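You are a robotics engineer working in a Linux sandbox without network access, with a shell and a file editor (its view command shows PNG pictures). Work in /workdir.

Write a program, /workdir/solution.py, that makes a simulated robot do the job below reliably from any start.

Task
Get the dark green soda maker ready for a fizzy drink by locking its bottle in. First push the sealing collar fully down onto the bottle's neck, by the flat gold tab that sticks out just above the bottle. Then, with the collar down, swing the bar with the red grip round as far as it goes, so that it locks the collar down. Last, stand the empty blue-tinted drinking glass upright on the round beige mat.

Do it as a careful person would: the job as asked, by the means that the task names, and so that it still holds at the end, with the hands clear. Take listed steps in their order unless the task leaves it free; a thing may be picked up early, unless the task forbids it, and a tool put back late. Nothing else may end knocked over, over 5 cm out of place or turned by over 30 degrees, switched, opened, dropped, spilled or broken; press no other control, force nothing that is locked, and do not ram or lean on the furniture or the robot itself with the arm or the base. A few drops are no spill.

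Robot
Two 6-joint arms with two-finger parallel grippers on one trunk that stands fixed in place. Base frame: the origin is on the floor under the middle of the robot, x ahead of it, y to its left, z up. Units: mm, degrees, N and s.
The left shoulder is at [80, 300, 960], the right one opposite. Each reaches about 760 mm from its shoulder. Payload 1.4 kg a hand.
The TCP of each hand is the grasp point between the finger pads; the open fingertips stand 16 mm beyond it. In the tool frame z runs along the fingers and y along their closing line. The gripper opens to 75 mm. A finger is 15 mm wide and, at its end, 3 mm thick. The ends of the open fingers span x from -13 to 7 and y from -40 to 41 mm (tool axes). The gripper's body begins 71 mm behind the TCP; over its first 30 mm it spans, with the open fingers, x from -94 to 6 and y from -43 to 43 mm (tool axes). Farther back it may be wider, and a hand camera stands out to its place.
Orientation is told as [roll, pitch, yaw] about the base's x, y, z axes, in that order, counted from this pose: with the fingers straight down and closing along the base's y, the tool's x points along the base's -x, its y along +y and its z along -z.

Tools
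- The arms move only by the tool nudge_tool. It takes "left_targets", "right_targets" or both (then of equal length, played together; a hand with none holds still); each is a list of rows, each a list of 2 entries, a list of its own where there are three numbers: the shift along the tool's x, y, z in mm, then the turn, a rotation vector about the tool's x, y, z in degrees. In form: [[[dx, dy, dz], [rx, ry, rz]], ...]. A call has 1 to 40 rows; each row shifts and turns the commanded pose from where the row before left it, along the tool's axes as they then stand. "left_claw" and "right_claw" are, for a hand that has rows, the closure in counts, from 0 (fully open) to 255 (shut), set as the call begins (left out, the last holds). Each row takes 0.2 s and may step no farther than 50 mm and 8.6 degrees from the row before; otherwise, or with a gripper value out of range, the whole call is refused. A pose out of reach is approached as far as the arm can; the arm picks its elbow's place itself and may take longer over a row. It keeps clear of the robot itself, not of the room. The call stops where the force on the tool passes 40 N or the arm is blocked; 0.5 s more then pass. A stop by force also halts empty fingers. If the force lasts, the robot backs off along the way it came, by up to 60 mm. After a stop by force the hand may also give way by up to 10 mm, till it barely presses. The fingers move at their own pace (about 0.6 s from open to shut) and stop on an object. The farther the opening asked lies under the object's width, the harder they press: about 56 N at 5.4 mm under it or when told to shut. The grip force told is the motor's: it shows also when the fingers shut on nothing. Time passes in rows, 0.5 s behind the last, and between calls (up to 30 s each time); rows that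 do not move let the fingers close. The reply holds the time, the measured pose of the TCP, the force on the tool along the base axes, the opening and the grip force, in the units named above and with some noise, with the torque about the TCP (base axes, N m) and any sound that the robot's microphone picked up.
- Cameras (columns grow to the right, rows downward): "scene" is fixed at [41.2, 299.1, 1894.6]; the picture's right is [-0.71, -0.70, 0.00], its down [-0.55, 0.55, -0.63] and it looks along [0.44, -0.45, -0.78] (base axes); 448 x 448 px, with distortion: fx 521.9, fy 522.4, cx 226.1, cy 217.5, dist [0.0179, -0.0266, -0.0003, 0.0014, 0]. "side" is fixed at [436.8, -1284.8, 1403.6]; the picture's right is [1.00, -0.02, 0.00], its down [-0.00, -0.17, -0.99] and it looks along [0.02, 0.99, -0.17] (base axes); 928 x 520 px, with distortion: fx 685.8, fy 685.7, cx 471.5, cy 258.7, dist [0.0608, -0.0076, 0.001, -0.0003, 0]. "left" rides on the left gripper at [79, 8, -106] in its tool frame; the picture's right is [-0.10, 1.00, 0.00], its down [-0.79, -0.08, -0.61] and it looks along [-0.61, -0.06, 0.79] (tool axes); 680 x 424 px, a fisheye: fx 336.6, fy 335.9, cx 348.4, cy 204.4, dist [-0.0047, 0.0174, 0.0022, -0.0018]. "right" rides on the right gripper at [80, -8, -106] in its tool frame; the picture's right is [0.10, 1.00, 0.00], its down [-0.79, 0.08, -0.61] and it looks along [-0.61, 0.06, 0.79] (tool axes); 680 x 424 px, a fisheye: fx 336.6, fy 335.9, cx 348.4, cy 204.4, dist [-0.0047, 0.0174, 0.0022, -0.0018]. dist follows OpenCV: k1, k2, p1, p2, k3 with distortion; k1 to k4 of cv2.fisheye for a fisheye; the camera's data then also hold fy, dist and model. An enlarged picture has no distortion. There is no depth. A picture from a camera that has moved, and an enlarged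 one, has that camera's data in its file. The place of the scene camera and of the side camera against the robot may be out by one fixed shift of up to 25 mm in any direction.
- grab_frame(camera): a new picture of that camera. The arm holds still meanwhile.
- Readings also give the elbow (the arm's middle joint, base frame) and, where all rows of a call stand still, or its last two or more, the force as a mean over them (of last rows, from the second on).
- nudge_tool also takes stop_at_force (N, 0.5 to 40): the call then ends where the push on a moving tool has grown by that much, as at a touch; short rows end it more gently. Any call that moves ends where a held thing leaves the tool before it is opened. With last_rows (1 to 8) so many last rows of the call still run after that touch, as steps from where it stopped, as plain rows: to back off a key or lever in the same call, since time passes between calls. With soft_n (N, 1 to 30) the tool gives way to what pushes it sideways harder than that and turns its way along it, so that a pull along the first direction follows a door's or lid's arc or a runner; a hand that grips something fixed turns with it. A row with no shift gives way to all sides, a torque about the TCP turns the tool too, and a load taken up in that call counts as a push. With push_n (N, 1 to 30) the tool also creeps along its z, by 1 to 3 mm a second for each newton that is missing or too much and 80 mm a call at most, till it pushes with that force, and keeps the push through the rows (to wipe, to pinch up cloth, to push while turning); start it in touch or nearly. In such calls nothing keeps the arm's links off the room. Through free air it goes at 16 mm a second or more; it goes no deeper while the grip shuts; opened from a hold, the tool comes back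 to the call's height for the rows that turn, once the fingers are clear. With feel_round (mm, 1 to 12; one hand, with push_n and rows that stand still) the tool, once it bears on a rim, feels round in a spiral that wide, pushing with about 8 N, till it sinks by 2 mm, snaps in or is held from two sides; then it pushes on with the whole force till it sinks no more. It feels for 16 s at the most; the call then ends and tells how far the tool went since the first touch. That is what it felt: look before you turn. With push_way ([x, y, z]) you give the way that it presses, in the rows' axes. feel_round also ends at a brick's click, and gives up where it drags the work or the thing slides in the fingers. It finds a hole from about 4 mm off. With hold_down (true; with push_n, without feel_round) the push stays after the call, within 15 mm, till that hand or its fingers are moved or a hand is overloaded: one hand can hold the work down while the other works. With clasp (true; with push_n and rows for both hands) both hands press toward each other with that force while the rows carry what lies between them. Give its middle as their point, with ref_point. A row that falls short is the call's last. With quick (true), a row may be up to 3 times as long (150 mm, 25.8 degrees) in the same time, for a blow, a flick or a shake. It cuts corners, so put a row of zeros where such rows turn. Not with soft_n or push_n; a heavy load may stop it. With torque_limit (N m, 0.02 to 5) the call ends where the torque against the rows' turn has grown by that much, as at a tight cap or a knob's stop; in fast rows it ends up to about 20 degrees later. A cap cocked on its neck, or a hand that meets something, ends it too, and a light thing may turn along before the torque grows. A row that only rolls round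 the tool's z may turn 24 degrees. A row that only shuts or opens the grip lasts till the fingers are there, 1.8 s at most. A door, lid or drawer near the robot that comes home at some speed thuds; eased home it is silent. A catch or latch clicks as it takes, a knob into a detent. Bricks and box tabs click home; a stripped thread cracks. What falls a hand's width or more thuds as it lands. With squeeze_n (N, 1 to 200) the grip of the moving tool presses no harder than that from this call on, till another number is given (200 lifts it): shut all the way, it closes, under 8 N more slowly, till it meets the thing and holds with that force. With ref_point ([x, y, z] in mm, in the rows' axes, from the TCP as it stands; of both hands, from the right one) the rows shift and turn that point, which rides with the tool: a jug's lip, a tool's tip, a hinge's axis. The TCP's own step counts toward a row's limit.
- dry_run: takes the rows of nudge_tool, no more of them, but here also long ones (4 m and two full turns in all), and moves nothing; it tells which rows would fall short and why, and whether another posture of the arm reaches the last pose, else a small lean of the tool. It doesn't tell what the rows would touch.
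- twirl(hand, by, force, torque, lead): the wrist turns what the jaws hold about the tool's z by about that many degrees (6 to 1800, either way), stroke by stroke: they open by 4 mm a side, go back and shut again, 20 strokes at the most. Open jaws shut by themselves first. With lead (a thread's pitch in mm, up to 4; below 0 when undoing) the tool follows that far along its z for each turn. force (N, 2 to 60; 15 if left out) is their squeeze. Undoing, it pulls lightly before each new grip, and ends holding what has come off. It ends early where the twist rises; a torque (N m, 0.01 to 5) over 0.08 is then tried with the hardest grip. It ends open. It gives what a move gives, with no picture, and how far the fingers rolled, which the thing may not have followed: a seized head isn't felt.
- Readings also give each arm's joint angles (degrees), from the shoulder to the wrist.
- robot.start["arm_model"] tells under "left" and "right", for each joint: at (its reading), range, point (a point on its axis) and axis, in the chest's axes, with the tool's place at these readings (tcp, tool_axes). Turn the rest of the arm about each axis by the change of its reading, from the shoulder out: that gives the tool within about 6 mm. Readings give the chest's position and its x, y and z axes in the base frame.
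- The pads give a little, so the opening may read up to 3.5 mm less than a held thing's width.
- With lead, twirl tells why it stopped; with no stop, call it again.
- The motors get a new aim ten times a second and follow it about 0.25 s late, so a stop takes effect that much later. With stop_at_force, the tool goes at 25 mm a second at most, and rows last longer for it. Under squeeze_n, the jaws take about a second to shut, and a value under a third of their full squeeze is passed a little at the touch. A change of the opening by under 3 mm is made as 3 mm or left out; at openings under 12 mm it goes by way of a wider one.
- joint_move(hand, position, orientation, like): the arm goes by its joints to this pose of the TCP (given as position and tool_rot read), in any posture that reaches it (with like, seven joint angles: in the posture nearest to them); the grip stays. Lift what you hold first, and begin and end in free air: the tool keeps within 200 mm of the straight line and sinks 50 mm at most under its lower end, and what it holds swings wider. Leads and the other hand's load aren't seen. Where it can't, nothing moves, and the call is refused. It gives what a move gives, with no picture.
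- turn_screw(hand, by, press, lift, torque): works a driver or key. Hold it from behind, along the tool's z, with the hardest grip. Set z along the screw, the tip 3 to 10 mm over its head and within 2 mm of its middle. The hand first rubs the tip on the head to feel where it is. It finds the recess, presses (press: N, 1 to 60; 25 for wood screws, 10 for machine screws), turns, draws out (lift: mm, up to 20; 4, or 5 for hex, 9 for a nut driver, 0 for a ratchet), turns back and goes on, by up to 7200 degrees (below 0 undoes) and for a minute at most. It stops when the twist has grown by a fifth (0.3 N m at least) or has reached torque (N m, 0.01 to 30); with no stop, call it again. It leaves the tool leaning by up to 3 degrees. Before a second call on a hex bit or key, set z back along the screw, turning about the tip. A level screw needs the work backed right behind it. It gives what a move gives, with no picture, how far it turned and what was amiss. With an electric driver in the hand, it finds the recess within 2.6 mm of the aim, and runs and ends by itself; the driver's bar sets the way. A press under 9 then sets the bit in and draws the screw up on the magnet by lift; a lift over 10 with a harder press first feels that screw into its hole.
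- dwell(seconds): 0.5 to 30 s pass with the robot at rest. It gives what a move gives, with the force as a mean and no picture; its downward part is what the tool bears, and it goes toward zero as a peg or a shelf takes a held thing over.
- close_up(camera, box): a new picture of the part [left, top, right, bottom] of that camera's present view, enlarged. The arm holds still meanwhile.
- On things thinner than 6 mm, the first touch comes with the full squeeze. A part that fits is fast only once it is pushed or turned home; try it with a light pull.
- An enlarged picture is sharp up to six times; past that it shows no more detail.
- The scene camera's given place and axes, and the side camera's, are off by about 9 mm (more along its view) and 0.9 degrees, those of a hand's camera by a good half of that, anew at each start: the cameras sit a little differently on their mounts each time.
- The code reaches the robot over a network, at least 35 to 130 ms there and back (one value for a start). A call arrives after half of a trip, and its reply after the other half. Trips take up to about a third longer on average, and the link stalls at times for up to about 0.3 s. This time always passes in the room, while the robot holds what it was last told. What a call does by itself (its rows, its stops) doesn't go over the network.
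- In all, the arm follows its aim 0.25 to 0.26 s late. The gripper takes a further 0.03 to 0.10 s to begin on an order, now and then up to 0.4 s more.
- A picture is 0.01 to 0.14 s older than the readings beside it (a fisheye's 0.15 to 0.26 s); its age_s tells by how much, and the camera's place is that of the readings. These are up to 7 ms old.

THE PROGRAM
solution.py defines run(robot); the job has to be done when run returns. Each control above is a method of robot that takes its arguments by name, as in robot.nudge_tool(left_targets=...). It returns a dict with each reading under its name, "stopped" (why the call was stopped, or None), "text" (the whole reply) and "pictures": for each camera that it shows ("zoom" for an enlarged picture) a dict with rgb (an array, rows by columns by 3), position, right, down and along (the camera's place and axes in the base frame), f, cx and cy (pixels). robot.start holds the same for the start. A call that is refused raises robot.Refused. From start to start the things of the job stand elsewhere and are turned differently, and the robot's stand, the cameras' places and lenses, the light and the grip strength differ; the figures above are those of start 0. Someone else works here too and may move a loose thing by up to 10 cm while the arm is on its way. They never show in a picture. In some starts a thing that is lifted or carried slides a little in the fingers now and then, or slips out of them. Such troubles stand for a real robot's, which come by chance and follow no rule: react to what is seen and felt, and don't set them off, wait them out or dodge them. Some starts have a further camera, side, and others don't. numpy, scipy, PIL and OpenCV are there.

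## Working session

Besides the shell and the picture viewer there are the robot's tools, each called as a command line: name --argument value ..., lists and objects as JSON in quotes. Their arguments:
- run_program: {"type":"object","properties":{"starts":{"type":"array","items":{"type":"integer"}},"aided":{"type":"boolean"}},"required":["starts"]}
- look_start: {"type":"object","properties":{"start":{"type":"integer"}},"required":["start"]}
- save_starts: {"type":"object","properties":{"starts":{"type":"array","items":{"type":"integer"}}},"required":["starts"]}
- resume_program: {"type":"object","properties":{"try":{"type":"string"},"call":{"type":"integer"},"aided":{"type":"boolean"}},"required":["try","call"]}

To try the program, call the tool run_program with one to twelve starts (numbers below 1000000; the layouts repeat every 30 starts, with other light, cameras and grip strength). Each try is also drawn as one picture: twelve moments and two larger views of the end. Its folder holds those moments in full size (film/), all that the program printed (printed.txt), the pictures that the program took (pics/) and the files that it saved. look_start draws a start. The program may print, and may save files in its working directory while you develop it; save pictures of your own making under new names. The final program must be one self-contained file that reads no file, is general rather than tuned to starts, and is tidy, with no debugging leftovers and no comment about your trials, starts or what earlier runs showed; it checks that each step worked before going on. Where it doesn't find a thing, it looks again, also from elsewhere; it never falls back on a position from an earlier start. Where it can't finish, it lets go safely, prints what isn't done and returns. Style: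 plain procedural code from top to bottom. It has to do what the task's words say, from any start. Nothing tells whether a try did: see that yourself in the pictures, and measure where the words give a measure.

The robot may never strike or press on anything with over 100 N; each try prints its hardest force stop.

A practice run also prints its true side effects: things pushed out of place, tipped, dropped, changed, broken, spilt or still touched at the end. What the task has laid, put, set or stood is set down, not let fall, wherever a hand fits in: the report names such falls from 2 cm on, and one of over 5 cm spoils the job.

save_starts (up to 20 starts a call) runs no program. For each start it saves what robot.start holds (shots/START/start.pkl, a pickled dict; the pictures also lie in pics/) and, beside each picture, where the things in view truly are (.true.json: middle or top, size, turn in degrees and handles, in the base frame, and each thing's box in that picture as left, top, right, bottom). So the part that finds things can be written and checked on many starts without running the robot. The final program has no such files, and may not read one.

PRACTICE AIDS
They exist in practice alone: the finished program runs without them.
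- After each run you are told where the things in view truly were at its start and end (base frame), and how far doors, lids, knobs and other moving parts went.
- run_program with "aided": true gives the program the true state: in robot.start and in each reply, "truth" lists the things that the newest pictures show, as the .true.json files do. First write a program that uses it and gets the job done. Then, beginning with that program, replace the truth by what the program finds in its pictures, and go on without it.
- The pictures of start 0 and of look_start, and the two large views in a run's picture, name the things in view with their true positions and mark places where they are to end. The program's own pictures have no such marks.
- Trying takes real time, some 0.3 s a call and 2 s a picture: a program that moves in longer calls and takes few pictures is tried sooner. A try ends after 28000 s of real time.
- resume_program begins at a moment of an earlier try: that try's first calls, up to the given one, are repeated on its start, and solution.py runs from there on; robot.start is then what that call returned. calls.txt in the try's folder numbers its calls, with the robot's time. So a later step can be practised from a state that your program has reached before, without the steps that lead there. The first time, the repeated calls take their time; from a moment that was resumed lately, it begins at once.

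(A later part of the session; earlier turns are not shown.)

run_program --starts '[30,31,32,33,34,35,36,38,44,48,67,145]' --aided true

```text
start 30: the program ran to its end; ended at 160 s after 115 calls; force stops 0; side effects: none; picture: runs/021_start30/film.png
truly, at the start (base frame, mm): soda maker sealing collar middle [611.0, 100.0, 1187.0], slid to 0.3 (shut 0.0, open 8.0); soda maker lock bar middle [624.0, 41.0, 1194.0], turned to 0.0 degrees (shut 0.0, open 40.0); water glass middle [557.0, 224.0, 988.0], turned 16.0 degrees; round table mat middle [507.0, -129.0, 937.0], turned 95.0 degrees; back ring switch middle [472.0, 335.0, 944.0], turned to -8.0 degrees (shut -8.0, open 8.0); back ring plus button middle [473.0, 367.0, 941.0], slid to -0.0 (shut 0.0, open 2.0); front ring plus button middle [473.0, 517.0, 941.0], slid to -0.0 (shut 0.0, open 2.0); front ring minus button middle [473.0, 577.0, 941.0], slid to -0.0 (shut 0.0, open 2.0); front ring switch middle [472.0, 609.0, 944.0], turned to -8.0 degrees (shut -8.0, open 8.0); soda bottle middle [630.0, 100.0, 1062.0], turned -90.0 degrees; cutlery drawer middle [533.0, 440.0, 756.0], slid to 0.0 (shut 0.0, open 377.0); soda maker middle [673.0, 100.0, 1092.0], turned -90.0 degrees; soda maker gas button middle [640.0, 100.0, 1253.0], slid to -0.0 (shut 0.0, open 2.0)
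truly, at the end (base frame, mm): soda maker sealing collar middle [611.0, 102.0, 1179.0], slid to 8.0 (shut 0.0, open 8.0); soda maker lock bar middle [610.0, 80.0, 1194.0], turned to 40.0 degrees (shut 0.0, open 40.0); water glass middle [512.0, -130.0, 992.0], turned -11.0 degrees; round table mat middle [507.0, -129.0, 937.0], turned 95.0 degrees; back ring switch middle [472.0, 335.0, 944.0], turned to -8.0 degrees (shut -8.0, open 8.0); back ring plus button middle [473.0, 367.0, 941.0], slid to -0.0 (shut 0.0, open 2.0); back ring minus button middle [473.0, 427.0, 941.0], slid to -0.0 (shut 0.0, open 2.0); front ring plus button middle [473.0, 517.0, 941.0], slid to -0.0 (shut 0.0, open 2.0); front ring minus button middle [473.0, 577.0, 941.0], slid to -0.0 (shut 0.0, open 2.0); front ring switch middle [472.0, 609.0, 944.0], turned to -8.0 degrees (shut -8.0, open 8.0); coffee capsule lid middle [709.0, -250.0, 1161.0], turned to -0.0 degrees (shut 0.0, open 92.0); soda bottle middle [630.0, 101.0, 1062.0], turned -91.0 degrees; soda maker gas button middle [640.0, 101.0, 1253.0], slid to -0.0 (shut 0.0, open 2.0)
truly, parts that move: soda maker sealing collar slides from 0 (shut) to 8 (open) mm: 0.3 at the start, 0.3 to 8 on the way, 8 at the end; soda maker lock bar turns from 0 (shut) to 40 (open) degrees: 0 at the start, 0 to 40 on the way, 40 at the end; back ring switch turns from -8 (shut) to 8 (open) degrees: -8 at the start, -8 to -8 on the way, -8 at the end; back ring plus button slides from 0 (shut) to 2 (open) mm: -0 at the start, -0 to -0 on the way, -0 at the end; front ring plus button slides from 0 (shut) to 2 (open) mm: -0 at the start, -0 to -0 on the way, -0 at the end; front ring minus button slides from 0 (shut) to 2 (open) mm: -0 at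 the start, -0 to -0 on the way, -0 at the end; front ring switch turns from -8 (shut) to 8 (open) degrees: -8 at the start, -8 to -8 on the way, -8 at the end; cutlery drawer slides from 0 (shut) to 377 (open) mm: 0 at the start, 0 to 0 on the way, 0 at the end
The bottle is locked in and the glass stands on the mat.

start 31: the program ran to its end; ended at 210 s after 144 calls; force stops 0; side effects: none; picture: runs/021_start31/film.png
truly, at the start (base frame, mm): soda maker sealing collar middle [611.0, 100.0, 1187.0], slid to 0.3 (shut 0.0, open 8.0); soda maker lock bar middle [624.0, 41.0, 1194.0], turned to 0.0 degrees (shut 0.0, open 40.0); water glass middle [557.0, 234.0, 988.0], turned -21.0 degrees; round table mat middle [685.0, -66.0, 937.0], turned 98.0 degrees; back ring switch middle [472.0, 335.0, 944.0], turned to -8.0 degrees (shut -8.0, open 8.0); back ring plus button middle [473.0, 367.0, 941.0], slid to -0.0 (shut 0.0, open 2.0); back ring minus button middle [473.0, 427.0, 941.0], slid to -0.0 (shut 0.0, open 2.0); front ring plus button middle [473.0, 517.0, 941.0], slid to -0.0 (shut 0.0, open 2.0); front ring minus button middle [473.0, 577.0, 941.0], slid to -0.0 (shut 0.0, open 2.0); front ring switch middle [472.0, 609.0, 944.0], turned to -8.0 degrees (shut -8.0, open 8.0); soda bottle middle [630.0, 100.0, 1062.0], turned -90.0 degrees; cutlery drawer middle [533.0, 440.0, 756.0], slid to 0.0 (shut 0.0, open 377.0); soda maker middle [673.0, 100.0, 1092.0], turned -90.0 degrees; soda maker gas button middle [640.0, 100.0, 1253.0], slid to -0.0 (shut 0.0, open 2.0)
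truly, at the end (base frame, mm): soda maker sealing collar middle [611.0, 102.0, 1179.0], slid to 8.0 (shut 0.0, open 8.0); soda maker lock bar middle [610.0, 80.0, 1194.0], turned to 40.0 degrees (shut 0.0, open 40.0); water glass middle [672.0, -66.0, 992.0], turned -74.0 degrees; round table mat middle [685.0, -66.0, 937.0], turned 98.0 degrees; back ring switch middle [472.0, 335.0, 944.0], turned to -8.0 degrees (shut -8.0, open 8.0); back ring plus button middle [473.0, 367.0, 941.0], slid to -0.0 (shut 0.0, open 2.0); back ring minus button middle [473.0, 427.0, 941.0], slid to -0.0 (shut 0.0, open 2.0); front ring plus button middle [473.0, 517.0, 941.0], slid to -0.0 (shut 0.0, open 2.0); front ring minus button middle [473.0, 577.0, 941.0], slid to -0.0 (shut 0.0, open 2.0); front ring switch middle [472.0, 609.0, 944.0], turned to -8.0 degrees (shut -8.0, open 8.0); soda bottle middle [630.0, 101.0, 1062.0], turned -91.0 degrees; coffee capsule lid middle [709.0, -250.0, 1161.0], turned to -0.0 degrees (shut 0.0, open 92.0); soda maker gas button middle [640.0, 101.0, 1254.0], slid to -0.0 (shut 0.0, open 2.0)
truly, parts that move: soda maker sealing collar slides from 0 (shut) to 8 (open) mm: 0.3 at the start, 0.3 to 8 on the way, 8 at the end; soda maker lock bar turns from 0 (shut) to 40 (open) degrees: 0 at the start, 0 to 40 on the way, 40 at the end; back ring switch turns from -8 (shut) to 8 (open) degrees: -8 at the start, -8 to -8 on the way, -8 at the end; back ring plus button slides from 0 (shut) to 2 (open) mm: -0 at the start, -0 to -0 on the way, -0 at the end; back ring minus button slides from 0 (shut) to 2 (open) mm: -0 at the start, -0 to -0 on the way, -0 at the end; front ring plus button slides from 0 (shut) to 2 (open) mm: -0 at the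 start, -0 to -0 on the way, -0 at the end; front ring minus button slides from 0 (shut) to 2 (open) mm: -0 at the start, -0 to -0 on the way, -0 at the end; front ring switch turns from -8 (shut) to 8 (open) degrees: -8 at the start, -8 to -8 on the way, -8 at the end
The bottle is locked in and the glass stands on the mat.

start 32: the program ran to its end; ended at 416 s after 291 calls; force stops 0; side effects: none; picture: runs/021_start32/film.png
truly, at the start (base frame, mm): soda maker sealing collar middle [611.0, 200.0, 1187.0], slid to 0.3 (shut 0.0, open 8.0); soda maker lock bar middle [624.0, 141.0, 1194.0], turned to 0.0 degrees (shut 0.0, open 40.0); water glass middle [504.0, 315.0, 988.0], turned 48.0 degrees; round table mat middle [505.0, -28.0, 937.0], turned 97.0 degrees; back ring switch middle [472.0, 435.0, 944.0], turned to -8.0 degrees (shut -8.0, open 8.0); back ring plus button middle [473.0, 467.0, 941.0], slid to -0.0 (shut 0.0, open 2.0); soda bottle middle [630.0, 200.0, 1062.0], turned -90.0 degrees; back ring minus button middle [473.0, 527.0, 941.0], slid to -0.0 (shut 0.0, open 2.0); soda maker middle [673.0, 200.0, 1092.0], turned -90.0 degrees; soda maker gas button middle [640.0, 200.0, 1253.0], slid to -0.0 (shut 0.0, open 2.0); front ring plus button middle [473.0, 617.0, 941.0], slid to -0.0 (shut 0.0, open 2.0)
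truly, at the end (base frame, mm): soda maker sealing collar middle [611.0, 199.0, 1179.0], slid to 8.0 (shut 0.0, open 8.0); soda maker lock bar middle [611.0, 177.0, 1194.0], turned to 40.0 degrees (shut 0.0, open 40.0); water glass middle [465.0, 195.0, 988.0], turned 18.0 degrees; round table mat middle [505.0, -28.0, 937.0], turned 97.0 degrees; back ring switch middle [472.0, 435.0, 944.0], turned to -8.0 degrees (shut -8.0, open 8.0); back ring plus button middle [473.0, 467.0, 941.0], slid to -0.0 (shut 0.0, open 2.0); back ring minus button middle [473.0, 527.0, 941.0], slid to -0.0 (shut 0.0, open 2.0); soda bottle middle [630.0, 199.0, 1062.0], turned -90.0 degrees; front ring plus button middle [473.0, 617.0, 941.0], slid to -0.0 (shut 0.0, open 2.0); soda maker gas button middle [640.0, 199.0, 1253.0], slid to -0.0 (shut 0.0, open 2.0); front ring minus button middle [473.0, 677.0, 941.0], slid to -0.0 (shut 0.0, open 2.0); soda maker middle [673.0, 199.0, 1092.0], turned -90.0 degrees
truly, parts that move: soda maker sealing collar slides from 0 (shut) to 8 (open) mm: 0.3 at the start, 0.3 to 8 on the way, 8 at the end; soda maker lock bar turns from 0 (shut) to 40 (open) degrees: 0 at the start, 0 to 40 on the way, 40 at the end; back ring switch turns from -8 (shut) to 8 (open) degrees: -8 at the start, -8 to -8 on the way, -8 at the end; back ring plus button slides from 0 (shut) to 2 (open) mm: -0 at the start, -0 to -0 on the way, -0 at the end; back ring minus button slides from 0 (shut) to 2 (open) mm: -0 at the start, -0 to -0 on the way, -0 at the end; soda maker gas button slides from 0 (shut) to 2 (open) mm: -0 at the start, -0 to -0 on the way, -0 at the end; front ring plus button slides from 0 (shut) to 2 (open) mm: -0 at the start, -0 to -0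 on the way, -0 at the end; front ring minus button slides from 0 (shut) to 2 (open) mm: -0 at the start, -0 to -0 on the way, -0 at the end
Not done: stand the glass on the mat (the glass could not be brought to the mat).

start 33: the program ran to its end; ended at 213 s after 154 calls; force stops 0; side effects: none; picture: runs/021_start33/film.png
truly, at the start (base frame, mm): soda maker sealing collar middle [611.0, 0.0, 1187.0], slid to 0.3 (shut 0.0, open 8.0); soda maker lock bar middle [624.0, -59.0, 1194.0], turned to 0.0 degrees (shut 0.0, open 40.0); water glass middle [726.0, 151.0, 988.0], turned 8.0 degrees; round table mat middle [513.0, -230.0, 937.0], turned 28.0 degrees; back ring minus button middle [473.0, 327.0, 941.0], slid to -0.0 (shut 0.0, open 2.0); back ring plus button middle [473.0, 267.0, 941.0], slid to -0.0 (shut 0.0, open 2.0); back ring switch middle [472.0, 235.0, 944.0], turned to -8.0 degrees (shut -8.0, open 8.0); front ring plus button middle [473.0, 417.0, 941.0], slid to -0.0 (shut 0.0, open 2.0); front ring minus button middle [473.0, 477.0, 941.0], slid to -0.0 (shut 0.0, open 2.0); front ring switch middle [472.0, 509.0, 944.0], turned to -8.0 degrees (shut -8.0, open 8.0); cutlery drawer middle [533.0, 340.0, 756.0], slid to 0.0 (shut 0.0, open 377.0); soda bottle middle [630.0, 0.0, 1062.0], turned -90.0 degrees
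truly, at the end (base frame, mm): soda maker sealing collar middle [611.0, 1.0, 1179.0], slid to 8.0 (shut 0.0, open 8.0); soda maker lock bar middle [610.0, -21.0, 1194.0], turned to 40.0 degrees (shut 0.0, open 40.0); water glass middle [509.0, -234.0, 992.0], turned -33.0 degrees; round table mat middle [513.0, -230.0, 937.0], turned 28.0 degrees; back ring minus button middle [473.0, 327.0, 941.0], slid to -0.0 (shut 0.0, open 2.0); front ring plus button middle [473.0, 417.0, 941.0], slid to -0.0 (shut 0.0, open 2.0); back ring plus button middle [473.0, 267.0, 941.0], slid to -0.0 (shut 0.0, open 2.0); back ring switch middle [472.0, 235.0, 944.0], turned to -8.0 degrees (shut -8.0, open 8.0); front ring minus button middle [473.0, 477.0, 941.0], slid to -0.0 (shut 0.0, open 2.0); front ring switch middle [472.0, 509.0, 944.0], turned to -8.0 degrees (shut -8.0, open 8.0); coffee capsule lid middle [709.0, -350.0, 1161.0], turned to -0.0 degrees (shut 0.0, open 92.0)
truly, parts that move: soda maker sealing collar slides from 0 (shut) to 8 (open) mm: 0.3 at the start, 0.3 to 8 on the way, 8 at the end; soda maker lock bar turns from 0 (shut) to 40 (open) degrees: 0 at the start, 0 to 40 on the way, 40 at the end; back ring minus button slides from 0 (shut) to 2 (open) mm: -0 at the start, -0 to -0 on the way, -0 at the end; back ring plus button slides from 0 (shut) to 2 (open) mm: -0 at the start, -0 to -0 on the way, -0 at the end; back ring switch turns from -8 (shut) to 8 (open) degrees: -8 at the start, -8 to -8 on the way, -8 at the end; front ring plus button slides from 0 (shut) to 2 (open) mm: -0 at the start, -0 to -0 on the way, -0 at the end; front ring minus button slides from 0 (shut) to 2 (open) mm: -0 at the start, -0 to -0 on the way, -0 at the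 end; front ring switch turns from -8 (shut) to 8 (open) degrees: -8 at the start, -8 to -8 on the way, -8 at the end
The bottle is locked in and the glass stands on the mat.

start 34: the program ran to its end; ended at 210 s after 147 calls; force stops 0; side effects: none; picture: runs/021_start34/film.png
truly, at the start (base frame, mm): soda maker sealing collar middle [561.0, 50.0, 1187.0], slid to 0.3 (shut 0.0, open 8.0); soda maker lock bar middle [574.0, -9.0, 1194.0], turned to 0.0 degrees (shut 0.0, open 40.0); water glass middle [618.0, 189.0, 988.0], turned -132.0 degrees; round table mat middle [618.0, -113.0, 937.0], turned 92.0 degrees; back ring switch middle [422.0, 285.0, 944.0], turned to -8.0 degrees (shut -8.0, open 8.0); back ring plus button middle [423.0, 317.0, 941.0], slid to -0.0 (shut 0.0, open 2.0); back ring minus button middle [423.0, 377.0, 941.0], slid to -0.0 (shut 0.0, open 2.0); front ring plus button middle [423.0, 467.0, 941.0], slid to -0.0 (shut 0.0, open 2.0); front ring minus button middle [423.0, 527.0, 941.0], slid to -0.0 (shut 0.0, open 2.0); front ring switch middle [422.0, 559.0, 944.0], turned to -8.0 degrees (shut -8.0, open 8.0); cutlery drawer middle [483.0, 390.0, 756.0], slid to 0.0 (shut 0.0, open 377.0); soda bottle middle [580.0, 50.0, 1062.0], turned -90.0 degrees; soda maker middle [623.0, 50.0, 1092.0], turned -90.0 degrees; soda maker gas button middle [590.0, 50.0, 1253.0], slid to -0.0 (shut 0.0, open 2.0)
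truly, at the end (base frame, mm): soda maker sealing collar middle [561.0, 50.0, 1179.0], slid to 8.0 (shut 0.0, open 8.0); soda maker lock bar middle [560.0, 28.0, 1194.0], turned to 40.0 degrees (shut 0.0, open 40.0); water glass middle [616.0, -112.0, 992.0], turned -159.0 degrees; round table mat middle [618.0, -113.0, 937.0], turned 92.0 degrees; back ring minus button middle [423.0, 377.0, 941.0], slid to -0.0 (shut 0.0, open 2.0); back ring switch middle [422.0, 285.0, 944.0], turned to -8.0 degrees (shut -8.0, open 8.0); front ring plus button middle [423.0, 467.0, 941.0], slid to -0.0 (shut 0.0, open 2.0); front ring minus button middle [423.0, 527.0, 941.0], slid to -0.0 (shut 0.0, open 2.0); front ring switch middle [422.0, 559.0, 944.0], turned to -8.0 degrees (shut -8.0, open 8.0); coffee capsule lid middle [659.0, -300.0, 1161.0], turned to -0.0 degrees (shut 0.0, open 92.0); soda bottle middle [580.0, 50.0, 1062.0], turned -90.0 degrees; soda maker gas button middle [590.0, 50.0, 1254.0], slid to -0.0 (shut 0.0, open 2.0); cutlery drawer middle [483.0, 390.0, 756.0], slid to 0.0 (shut 0.0, open 377.0)
truly, parts that move: soda maker sealing collar slides from 0 (shut) to 8 (open) mm: 0.3 at the start, 0.3 to 8 on the way, 8 at the end; soda maker lock bar turns from 0 (shut) to 40 (open) degrees: 0 at the start, 0 to 40 on the way, 40 at the end; back ring switch turns from -8 (shut) to 8 (open) degrees: -8 at the start, -8 to -8 on the way, -8 at the end; back ring plus button slides from 0 (shut) to 2 (open) mm: -0 at the start, -0 to -0 on the way, -0 at the end; back ring minus button slides from 0 (shut) to 2 (open) mm: -0 at the start, -0 to -0 on the way, -0 at the end; front ring plus button slides from 0 (shut) to 2 (open) mm: -0 at the start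, -0 to -0 on the way, -0 at the end; front ring minus button slides from 0 (shut) to 2 (open) mm: -0 at the start, -0 to -0 on the way, -0 at the end; front ring switch turns from -8 (shut) to 8 (open) degrees: -8 at the start, -8 to -8 on the way, -8 at the end
The bottle is locked in and the glass stands on the mat.

start 35: the program ran to its end; ended at 164 s after 119 calls; force stops 0; side effects: none; picture: runs/021_start35/film.png
truly, at the start (base frame, mm): soda maker sealing collar middle [661.0, 350.0, 1187.0], slid to 0.3 (shut 0.0, open 8.0); soda maker lock bar middle [674.0, 291.0, 1194.0], turned to 0.0 degrees (shut 0.0, open 40.0); water glass middle [547.0, 483.0, 988.0], turned 110.0 degrees; round table mat middle [535.0, 144.0, 937.0], turned 123.0 degrees; back ring switch middle [522.0, 585.0, 944.0], turned to -8.0 degrees (shut -8.0, open 8.0); sink cupboard left door middle [438.0, -239.0, 493.0], turned to 0.0 degrees (shut 0.0, open 90.0); pan cupboard door middle [438.0, 170.0, 493.0], turned to 0.0 degrees (shut 0.0, open 90.0); soda bottle middle [680.0, 350.0, 1062.0], turned -90.0 degrees; back ring plus button middle [523.0, 617.0, 941.0], slid to -0.0 (shut 0.0, open 2.0)
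truly, at the end (base frame, mm): soda maker sealing collar middle [661.0, 350.0, 1179.0], slid to 8.0 (shut 0.0, open 8.0); soda maker lock bar middle [660.0, 328.0, 1194.0], turned to 40.0 degrees (shut 0.0, open 40.0); water glass middle [530.0, 146.0, 992.0], turned 64.0 degrees; round table mat middle [535.0, 144.0, 937.0], turned 123.0 degrees; back ring switch middle [522.0, 585.0, 944.0], turned to -8.0 degrees (shut -8.0, open 8.0); soda bottle middle [680.0, 350.0, 1062.0], turned -90.0 degrees; back ring plus button middle [523.0, 617.0, 941.0], slid to -0.0 (shut 0.0, open 2.0); soda maker gas button middle [690.0, 350.0, 1254.0], slid to -0.0 (shut 0.0, open 2.0)
truly, parts that move: soda maker sealing collar slides from 0 (shut) to 8 (open) mm: 0.3 at the start, 0.3 to 8 on the way, 8 at the end; soda maker lock bar turns from 0 (shut) to 40 (open) degrees: 0 at the start, 0 to 40 on the way, 40 at the end; back ring switch turns from -8 (shut) to 8 (open) degrees: -8 at the start, -8 to -8 on the way, -8 at the end; sink cupboard left door turns from 0 (shut) to 90 (open) degrees: 0 at the start, 0 to 0 on the way, 0 at the end; pan cupboard door turns from 0 (shut) to 90 (open) degrees: 0 at the start, 0 to 0 on the way, 0 at the end; back ring plus button slides from 0 (shut) to 2 (open) mm: -0 at the start, -0 to -0 on the way, -0 at the end; soda maker gas button slides from 0 (shut) to 2 (open) mm: -0 at the start, -0 to -0 on the way, -0 at the end; back ring minus button slides from 0 (shut) to 2 (open) mm: -0 at the start, -0 to -0 on the way, -0 at the end
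The bottle is locked in and the glass stands on the mat.

start 36: the program ran to its end; ended at 199 s after 148 calls; force stops 0; side effects: none; picture: runs/021_start36/film.png
truly, at the start (base frame, mm): soda maker sealing collar middle [561.0, 50.0, 1187.0], slid to 0.3 (shut 0.0, open 8.0); soda maker lock bar middle [574.0, -9.0, 1194.0], turned to 0.0 degrees (shut 0.0, open 40.0); water glass middle [645.0, 208.0, 988.0], turned -151.0 degrees; round table mat middle [632.0, -135.0, 937.0], turned -179.0 degrees; back ring switch middle [422.0, 285.0, 944.0], turned to -8.0 degrees (shut -8.0, open 8.0); back ring plus button middle [423.0, 317.0, 941.0], slid to -0.0 (shut 0.0, open 2.0); front ring plus button middle [423.0, 467.0, 941.0], slid to -0.0 (shut 0.0, open 2.0); front ring minus button middle [423.0, 527.0, 941.0], slid to -0.0 (shut 0.0, open 2.0); front ring switch middle [422.0, 559.0, 944.0], turned to -8.0 degrees (shut -8.0, open 8.0); cutlery drawer middle [483.0, 390.0, 756.0], slid to 0.0 (shut 0.0, open 377.0); soda bottle middle [580.0, 50.0, 1062.0], turned -90.0 degrees; soda maker middle [623.0, 50.0, 1092.0], turned -90.0 degrees; soda maker gas button middle [590.0, 50.0, 1253.0], slid to -0.0 (shut 0.0, open 2.0)
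truly, at the end (base frame, mm): soda maker sealing collar middle [561.0, 50.0, 1179.0], slid to 8.0 (shut 0.0, open 8.0); soda maker lock bar middle [560.0, 28.0, 1194.0], turned to 40.0 degrees (shut 0.0, open 40.0); water glass middle [626.0, -138.0, 992.0], turned 154.0 degrees; round table mat middle [632.0, -135.0, 937.0], turned -179.0 degrees; back ring switch middle [422.0, 285.0, 944.0], turned to -8.0 degrees (shut -8.0, open 8.0); coffee capsule lid middle [659.0, -300.0, 1161.0], turned to -0.0 degrees (shut 0.0, open 92.0); soda bottle middle [580.0, 50.0, 1062.0], turned -90.0 degrees; cutlery drawer middle [483.0, 390.0, 756.0], slid to 0.0 (shut 0.0, open 377.0); soda maker gas button middle [590.0, 50.0, 1254.0], slid to -0.0 (shut 0.0, open 2.0)
truly, parts that move: soda maker sealing collar slides from 0 (shut) to 8 (open) mm: 0.3 at the start, 0.3 to 8 on the way, 8 at the end; soda maker lock bar turns from 0 (shut) to 40 (open) degrees: 0 at the start, 0 to 40 on the way, 40 at the end; back ring switch turns from -8 (shut) to 8 (open) degrees: -8 at the start, -8 to -8 on the way, -8 at the end; back ring plus button slides from 0 (shut) to 2 (open) mm: -0 at the start, -0 to -0 on the way, -0 at the end; front ring plus button slides from 0 (shut) to 2 (open) mm: -0 at the start, -0 to -0 on the way, -0 at the end; front ring minus button slides from 0 (shut) to 2 (open) mm: -0 at the start, -0 to -0 on the way, -0 at the end; front ring switch turns from -8 (shut) to 8 (open) degrees: -8 at the start, -8 to -8 on the way, -8 at the end; cutlery drawer slides from 0 (shut) to 377 (open) mm: 0 at the start, 0 to 0 on the way, 0 at the end
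The bottle is locked in and the glass stands on the mat.

start 38: the program ran to its end; ended at 155 s after 114 calls; force stops 0; side effects: none; picture: runs/021_start38/film.png
truly, at the start (base frame, mm): soda maker sealing collar middle [561.0, 50.0, 1187.0], slid to 0.3 (shut 0.0, open 8.0); soda maker lock bar middle [574.0, -9.0, 1194.0], turned to 0.0 degrees (shut 0.0, open 40.0); water glass middle [535.0, 200.0, 988.0], turned -72.0 degrees; round table mat middle [423.0, -178.0, 937.0], turned 26.0 degrees; back ring switch middle [422.0, 285.0, 944.0], turned to -8.0 degrees (shut -8.0, open 8.0); back ring plus button middle [423.0, 317.0, 941.0], slid to -0.0 (shut 0.0, open 2.0); back ring minus button middle [423.0, 377.0, 941.0], slid to -0.0 (shut 0.0, open 2.0); front ring plus button middle [423.0, 467.0, 941.0], slid to -0.0 (shut 0.0, open 2.0); front ring minus button middle [423.0, 527.0, 941.0], slid to -0.0 (shut 0.0, open 2.0); front ring switch middle [422.0, 559.0, 944.0], turned to -8.0 degrees (shut -8.0, open 8.0); cutlery drawer middle [483.0, 390.0, 756.0], slid to 0.0 (shut 0.0, open 377.0); soda bottle middle [580.0, 50.0, 1062.0], turned -90.0 degrees; soda maker middle [623.0, 50.0, 1092.0], turned -90.0 degrees; soda maker gas button middle [590.0, 50.0, 1253.0], slid to -0.0 (shut 0.0, open 2.0)
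truly, at the end (base frame, mm): soda maker sealing collar middle [561.0, 50.0, 1179.0], slid to 8.0 (shut 0.0, open 8.0); soda maker lock bar middle [560.0, 28.0, 1194.0], turned to 40.0 degrees (shut 0.0, open 40.0); water glass middle [420.0, -178.0, 992.0], turned -117.0 degrees; round table mat middle [423.0, -178.0, 937.0], turned 26.0 degrees; back ring plus button middle [423.0, 317.0, 941.0], slid to -0.0 (shut 0.0, open 2.0); back ring minus button middle [423.0, 377.0, 941.0], slid to -0.0 (shut 0.0, open 2.0); back ring switch middle [422.0, 285.0, 944.0], turned to -8.0 degrees (shut -8.0, open 8.0); front ring plus button middle [423.0, 467.0, 941.0], slid to -0.0 (shut 0.0, open 2.0); front ring minus button middle [423.0, 527.0, 941.0], slid to -0.0 (shut 0.0, open 2.0); front ring switch middle [422.0, 559.0, 944.0], turned to -8.0 degrees (shut -8.0, open 8.0); coffee capsule lid middle [659.0, -300.0, 1161.0], turned to -0.0 degrees (shut 0.0, open 92.0); soda bottle middle [580.0, 50.0, 1062.0], turned -90.0 degrees; soda maker gas button middle [590.0, 50.0, 1253.0], slid to -0.0 (shut 0.0, open 2.0); cutlery drawer middle [483.0, 390.0, 756.0], slid to 0.0 (shut 0.0, open 377.0)
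truly, parts that move: soda maker sealing collar slides from 0 (shut) to 8 (open) mm: 0.3 at the start, 0.3 to 8 on the way, 8 at the end; soda maker lock bar turns from 0 (shut) to 40 (open) degrees: 0 at the start, 0 to 40 on the way, 40 at the end; back ring switch turns from -8 (shut) to 8 (open) degrees: -8 at the start, -8 to -8 on the way, -8 at the end; back ring plus button slides from 0 (shut) to 2 (open) mm: -0 at the start, -0 to -0 on the way, -0 at the end; back ring minus button slides from 0 (shut) to 2 (open) mm: -0 at the start, -0 to -0 on the way, -0 at the end; front ring plus button slides from 0 (shut) to 2 (open) mm: -0 at the start, -0 to -0 on the way, -0 at the end; front ring minus button slides from 0 (shut) to 2 (open) mm: -0 at the start, -0 to -0 on the way, -0 at the end; front ring switch turns from -8 (shut) to 8 (open) degrees: -8 at the start, -8 to -8 on the way, -8 at the end
The bottle is locked in and the glass stands on the mat.

start 44: the program ran to its end; ended at 146 s after 114 calls; force stops 0; side effects: none; picture: runs/021_start44/film.png
truly, at the start (base frame, mm): soda maker sealing collar middle [611.0, 200.0, 1187.0], slid to 0.3 (shut 0.0, open 8.0); soda maker lock bar middle [624.0, 141.0, 1194.0], turned to 0.0 degrees (shut 0.0, open 40.0); water glass middle [553.0, 328.0, 988.0], turned 57.0 degrees; round table mat middle [466.0, -25.0, 937.0], turned 56.0 degrees; back ring switch middle [472.0, 435.0, 944.0], turned to -8.0 degrees (shut -8.0, open 8.0); back ring plus button middle [473.0, 467.0, 941.0], slid to -0.0 (shut 0.0, open 2.0); back ring minus button middle [473.0, 527.0, 941.0], slid to -0.0 (shut 0.0, open 2.0); soda bottle middle [630.0, 200.0, 1062.0], turned -90.0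 degrees; front ring plus button middle [473.0, 617.0, 941.0], slid to -0.0 (shut 0.0, open 2.0); soda maker middle [673.0, 200.0, 1092.0], turned -90.0 degrees; soda maker gas button middle [640.0, 200.0, 1253.0], slid to -0.0 (shut 0.0, open 2.0); front ring minus button middle [473.0, 677.0, 941.0], slid to -0.0 (shut 0.0, open 2.0); cutlery drawer middle [533.0, 540.0, 756.0], slid to 0.0 (shut 0.0, open 377.0); front ring switch middle [472.0, 709.0, 944.0], turned to -8.0 degrees (shut -8.0, open 8.0)
truly, at the end (base frame, mm): soda maker sealing collar middle [611.0, 200.0, 1179.0], slid to 8.0 (shut 0.0, open 8.0); soda maker lock bar middle [610.0, 178.0, 1194.0], turned to 40.0 degrees (shut 0.0, open 40.0); water glass middle [461.0, -21.0, 992.0], turned 15.0 degrees; round table mat middle [466.0, -25.0, 937.0], turned 56.0 degrees; back ring switch middle [472.0, 435.0, 944.0], turned to -8.0 degrees (shut -8.0, open 8.0); back ring plus button middle [473.0, 467.0, 941.0], slid to -0.0 (shut 0.0, open 2.0); back ring minus button middle [473.0, 527.0, 941.0], slid to -0.0 (shut 0.0, open 2.0); soda bottle middle [630.0, 200.0, 1062.0], turned -90.0 degrees; front ring plus button middle [473.0, 617.0, 941.0], slid to -0.0 (shut 0.0, open 2.0); soda maker gas button middle [640.0, 200.0, 1254.0], slid to -0.0 (shut 0.0, open 2.0); front ring minus button middle [473.0, 677.0, 941.0], slid to -0.0 (shut 0.0, open 2.0); soda maker middle [672.0, 200.0, 1092.0], turned -90.0 degrees
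truly, parts that move: soda maker sealing collar slides from 0 (shut) to 8 (open) mm: 0.3 at the start, 0.3 to 8 on the way, 8 at the end; soda maker lock bar turns from 0 (shut) to 40 (open) degrees: 0 at the start, 0 to 40 on the way, 40 at the end; back ring switch turns from -8 (shut) to 8 (open) degrees: -8 at the start, -8 to -8 on the way, -8 at the end; back ring plus button slides from 0 (shut) to 2 (open) mm: -0 at the start, -0 to -0 on the way, -0 at the end; back ring minus button slides from 0 (shut) to 2 (open) mm: -0 at the start, -0 to -0 on the way, -0 at the end; front ring plus button slides from 0 (shut) to 2 (open) mm: -0 at the start, -0 to -0 on the way, -0 at the end; soda maker gas button slides from 0 (shut) to 2 (open) mm: -0 at the start, -0 to -0 on the way, -0 at the end; front ring minus button slides from 0 (shut) to 2 (open) mm: -0 at the start, -0 to -0 on the way, -0 at the end
The bottle is locked in and the glass stands on the mat.

start 48: the program ran to its end; ended at 157 s after 119 calls; force stops 0; side effects: none; picture: runs/021_start48/film.png
truly, at the start (base frame, mm): soda maker sealing collar middle [561.0, -50.0, 1187.0], slid to 0.3 (shut 0.0, open 8.0); soda maker lock bar middle [574.0, -109.0, 1194.0], turned to 0.0 degrees (shut 0.0, open 40.0); water glass middle [530.0, 110.0, 988.0], turned -106.0 degrees; round table mat middle [484.0, -227.0, 937.0], turned 159.0 degrees; back ring minus button middle [423.0, 277.0, 941.0], slid to -0.0 (shut 0.0, open 2.0); front ring plus button middle [423.0, 367.0, 941.0], slid to -0.0 (shut 0.0, open 2.0); back ring plus button middle [423.0, 217.0, 941.0], slid to -0.0 (shut 0.0, open 2.0); back ring switch middle [422.0, 185.0, 944.0], turned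 to -8.0 degrees (shut -8.0, open 8.0); front ring minus button middle [423.0, 427.0, 941.0], slid to -0.0 (shut 0.0, open 2.0); front ring switch middle [422.0, 459.0, 944.0], turned to -8.0 degrees (shut -8.0, open 8.0); cutlery drawer middle [483.0, 290.0, 756.0], slid to 0.0 (shut 0.0, open 377.0); coffee capsule lid middle [659.0, -400.0, 1161.0], turned to -0.0 degrees (shut 0.0, open 92.0); soda bottle middle [580.0, -50.0, 1062.0], turned -90.0 degrees
truly, at the end (base frame, mm): soda maker sealing collar middle [561.0, -48.0, 1179.0], slid to 8.0 (shut 0.0, open 8.0); soda maker lock bar middle [561.0, -70.0, 1194.0], turned to 40.0 degrees (shut 0.0, open 40.0); water glass middle [473.0, -235.0, 992.0], turned -138.0 degrees; round table mat middle [484.0, -227.0, 937.0], turned 159.0 degrees; front ring plus button middle [423.0, 367.0, 941.0], slid to -0.0 (shut 0.0, open 2.0); back ring minus button middle [423.0, 277.0, 941.0], slid to -0.0 (shut 0.0, open 2.0); front ring minus button middle [423.0, 427.0, 941.0], slid to -0.0 (shut 0.0, open 2.0); front ring switch middle [422.0, 459.0, 944.0], turned to -8.0 degrees (shut -8.0, open 8.0); back ring plus button middle [423.0, 217.0, 941.0], slid to -0.0 (shut 0.0, open 2.0); back ring switch middle [422.0, 185.0, 944.0], turned to -8.0 degrees (shut -8.0, open 8.0); coffee capsule lid middle [659.0, -400.0, 1161.0], turned to -0.0 degrees (shut 0.0, open 92.0); soda bottle middle [580.0, -48.0, 1062.0], turned -91.0 degrees; soda maker gas button middle [590.0, -49.0, 1253.0], slid to -0.0 (shut 0.0, open 2.0); cutlery drawer middle [483.0, 290.0, 756.0], slid to 0.0 (shut 0.0, open 377.0)
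truly, parts that move: soda maker sealing collar slides from 0 (shut) to 8 (open) mm: 0.3 at the start, 0.3 to 8 on the way, 8 at the end; soda maker lock bar turns from 0 (shut) to 40 (open) degrees: 0 at the start, 0 to 40 on the way, 40 at the end; back ring minus button slides from 0 (shut) to 2 (open) mm: -0 at the start, -0 to -0 on the way, -0 at the end; front ring plus button slides from 0 (shut) to 2 (open) mm: -0 at the start, -0 to -0 on the way, -0 at the end; back ring plus button slides from 0 (shut) to 2 (open) mm: -0 at the start, -0 to -0 on the way, -0 at the end; back ring switch turns from -8 (shut) to 8 (open) degrees: -8 at the start, -8 to -8 on the way, -8 at the end; front ring minus button slides from 0 (shut) to 2 (open) mm: -0 at the start, -0 to -0 on the way, -0 at the end; front ring switch turns from -8 (shut) to 8 (open) degrees: -8 at the start, -8 to -8 on the way, -8 at the end
The bottle is locked in and the glass stands on the mat.

start 67: the program ran to its end; ended at 163 s after 115 calls; force stops 0; side effects: soda glass tipped; picture: runs/021_start67/film.png
truly, at the start (base frame, mm): soda maker sealing collar middle [661.0, -150.0, 1187.0], slid to 0.3 (shut 0.0, open 8.0); soda maker lock bar middle [674.0, -209.0, 1194.0], turned to 0.0 degrees (shut 0.0, open 40.0); water glass middle [712.0, 23.0, 988.0], turned -150.0 degrees; round table mat middle [578.0, -335.0, 937.0], turned -58.0 degrees; front ring minus button middle [523.0, 327.0, 941.0], slid to -0.0 (shut 0.0, open 2.0); front ring plus button middle [523.0, 267.0, 941.0], slid to -0.0 (shut 0.0, open 2.0); front ring switch middle [522.0, 359.0, 944.0], turned to -8.0 degrees (shut -8.0, open 8.0); back ring minus button middle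 [523.0, 177.0, 941.0], slid to -0.0 (shut 0.0, open 2.0); back ring plus button middle [523.0, 117.0, 941.0], slid to -0.0 (shut 0.0, open 2.0); back ring switch middle [522.0, 85.0, 944.0], turned to -8.0 degrees (shut -8.0, open 8.0); cutlery drawer middle [583.0, 190.0, 756.0], slid to 0.0 (shut 0.0, open 377.0); soda bottle middle [680.0, -150.0, 1062.0], turned -90.0 degrees; pan cupboard door middle [438.0, -330.0, 493.0], turned to 0.0 degrees (shut 0.0, open 90.0); tea towel drawer middle [599.0, 190.0, 560.0], slid to 0.0 (shut 0.0, open 377.0)
truly, at the end (base frame, mm): soda maker sealing collar middle [661.0, -150.0, 1179.0], slid to 8.0 (shut 0.0, open 8.0); soda maker lock bar middle [660.0, -172.0, 1194.0], turned to 40.0 degrees (shut 0.0, open 40.0); water glass middle [725.0, 11.0, 968.0], turned 84.0 degrees; round table mat middle [578.0, -335.0, 937.0], turned -58.0 degrees; front ring switch middle [522.0, 359.0, 944.0], turned to -8.0 degrees (shut -8.0, open 8.0); front ring minus button middle [523.0, 327.0, 941.0], slid to -0.0 (shut 0.0, open 2.0); front ring plus button middle [523.0, 267.0, 941.0], slid to -0.0 (shut 0.0, open 2.0); back ring minus button middle [523.0, 177.0, 941.0], slid to -0.0 (shut 0.0, open 2.0); back ring plus button middle [523.0, 117.0, 941.0], slid to -0.0 (shut 0.0, open 2.0); back ring switch middle [522.0, 85.0, 944.0], turned to -8.0 degrees (shut -8.0, open 8.0); soda bottle middle [680.0, -150.0, 1062.0], turned -90.0 degrees
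truly, parts that move: soda maker sealing collar slides from 0 (shut) to 8 (open) mm: 0.3 at the start, 0.3 to 8 on the way, 8 at the end; soda maker lock bar turns from 0 (shut) to 40 (open) degrees: 0 at the start, 0 to 40 on the way, 40 at the end; front ring minus button slides from 0 (shut) to 2 (open) mm: -0 at the start, -0 to -0 on the way, -0 at the end; front ring plus button slides from 0 (shut) to 2 (open) mm: -0 at the start, -0 to -0 on the way, -0 at the end; front ring switch turns from -8 (shut) to 8 (open) degrees: -8 at the start, -8 to -8 on the way, -8 at the end; back ring minus button slides from 0 (shut) to 2 (open) mm: -0 at the start, -0 to -0 on the way, -0 at the end; back ring plus button slides from 0 (shut) to 2 (open) mm: -0 at the start, -0 to -0 on the way, -0 at the end; back ring switch turns from -8 (shut) to 8 (open) degrees: -8 at the start, -8 to -8 on the way, -8 at the end
Not done: stand the glass on the mat (the glass was not found).

start 145: the program ran to its end; ended at 196 s after 146 calls; force stops 0; side effects: none; picture: runs/021_start145/film.png
truly, at the start (base frame, mm): soda maker sealing collar middle [661.0, -150.0, 1187.0], slid to 0.3 (shut 0.0, open 8.0); soda maker lock bar middle [674.0, -209.0, 1194.0], turned to 0.0 degrees (shut 0.0, open 40.0); water glass middle [766.0, 27.0, 988.0], turned 34.0 degrees; round table mat middle [575.0, -357.0, 937.0], turned -59.0 degrees; front ring plus button middle [523.0, 267.0, 941.0], slid to -0.0 (shut 0.0, open 2.0); back ring minus button middle [523.0, 177.0, 941.0], slid to -0.0 (shut 0.0, open 2.0); front ring minus button middle [523.0, 327.0, 941.0], slid to -0.0 (shut 0.0, open 2.0); front ring switch middle [522.0, 359.0, 944.0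], turned to -8.0 degrees (shut -8.0, open 8.0); back ring plus button middle [523.0, 117.0, 941.0], slid to -0.0 (shut 0.0, open 2.0); back ring switch middle [522.0, 85.0, 944.0], turned to -8.0 degrees (shut -8.0, open 8.0); cutlery drawer middle [583.0, 190.0, 756.0], slid to 0.0 (shut 0.0, open 377.0); soda bottle middle [680.0, -150.0, 1062.0], turned -90.0 degrees; pan cupboard door middle [438.0, -330.0, 493.0], turned to 0.0 degrees (shut 0.0, open 90.0); tea towel drawer middle [599.0, 190.0, 560.0], slid to 0.0 (shut 0.0, open 377.0)
truly, at the end (base frame, mm): soda maker sealing collar middle [661.0, -150.0, 1179.0], slid to 8.0 (shut 0.0, open 8.0); soda maker lock bar middle [660.0, -172.0, 1194.0], turned to 40.0 degrees (shut 0.0, open 40.0); water glass middle [566.0, -359.0, 992.0], turned 33.0 degrees; round table mat middle [575.0, -357.0, 937.0], turned -59.0 degrees; front ring switch middle [522.0, 359.0, 944.0], turned to -8.0 degrees (shut -8.0, open 8.0); front ring minus button middle [523.0, 327.0, 941.0], slid to -0.0 (shut 0.0, open 2.0); front ring plus button middle [523.0, 267.0, 941.0], slid to -0.0 (shut 0.0, open 2.0); back ring minus button middle [523.0, 177.0, 941.0], slid to -0.0 (shut 0.0, open 2.0); back ring plus button middle [523.0, 117.0, 941.0], slid to -0.0 (shut 0.0, open 2.0); back ring switch middle [522.0, 85.0, 944.0], turned to -8.0 degrees (shut -8.0, open 8.0)
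truly, parts that move: soda maker sealing collar slides from 0 (shut) to 8 (open) mm: 0.3 at the start, 0.3 to 8 on the way, 8 at the end; soda maker lock bar turns from 0 (shut) to 40 (open) degrees: 0 at the start, 0 to 40 on the way, 40 at the end; front ring plus button slides from 0 (shut) to 2 (open) mm: -0 at the start, -0 to -0 on the way, -0 at the end; back ring minus button slides from 0 (shut) to 2 (open) mm: -0 at the start, -0 to -0 on the way, -0 at the end; front ring minus button slides from 0 (shut) to 2 (open) mm: -0 at the start, -0 to -0 on the way, -0 at the end; front ring switch turns from -8 (shut) to 8 (open) degrees: -8 at the start, -8 to -8 on the way, -8 at the end; back ring plus button slides from 0 (shut) to 2 (open) mm: -0 at the start, -0 to -0 on the way, -0 at the end; back ring switch turns from -8 (shut) to 8 (open) degrees: -8 at the start, -8 to -8 on the way, -8 at the end
The bottle is locked in and the glass stands on the mat.
```

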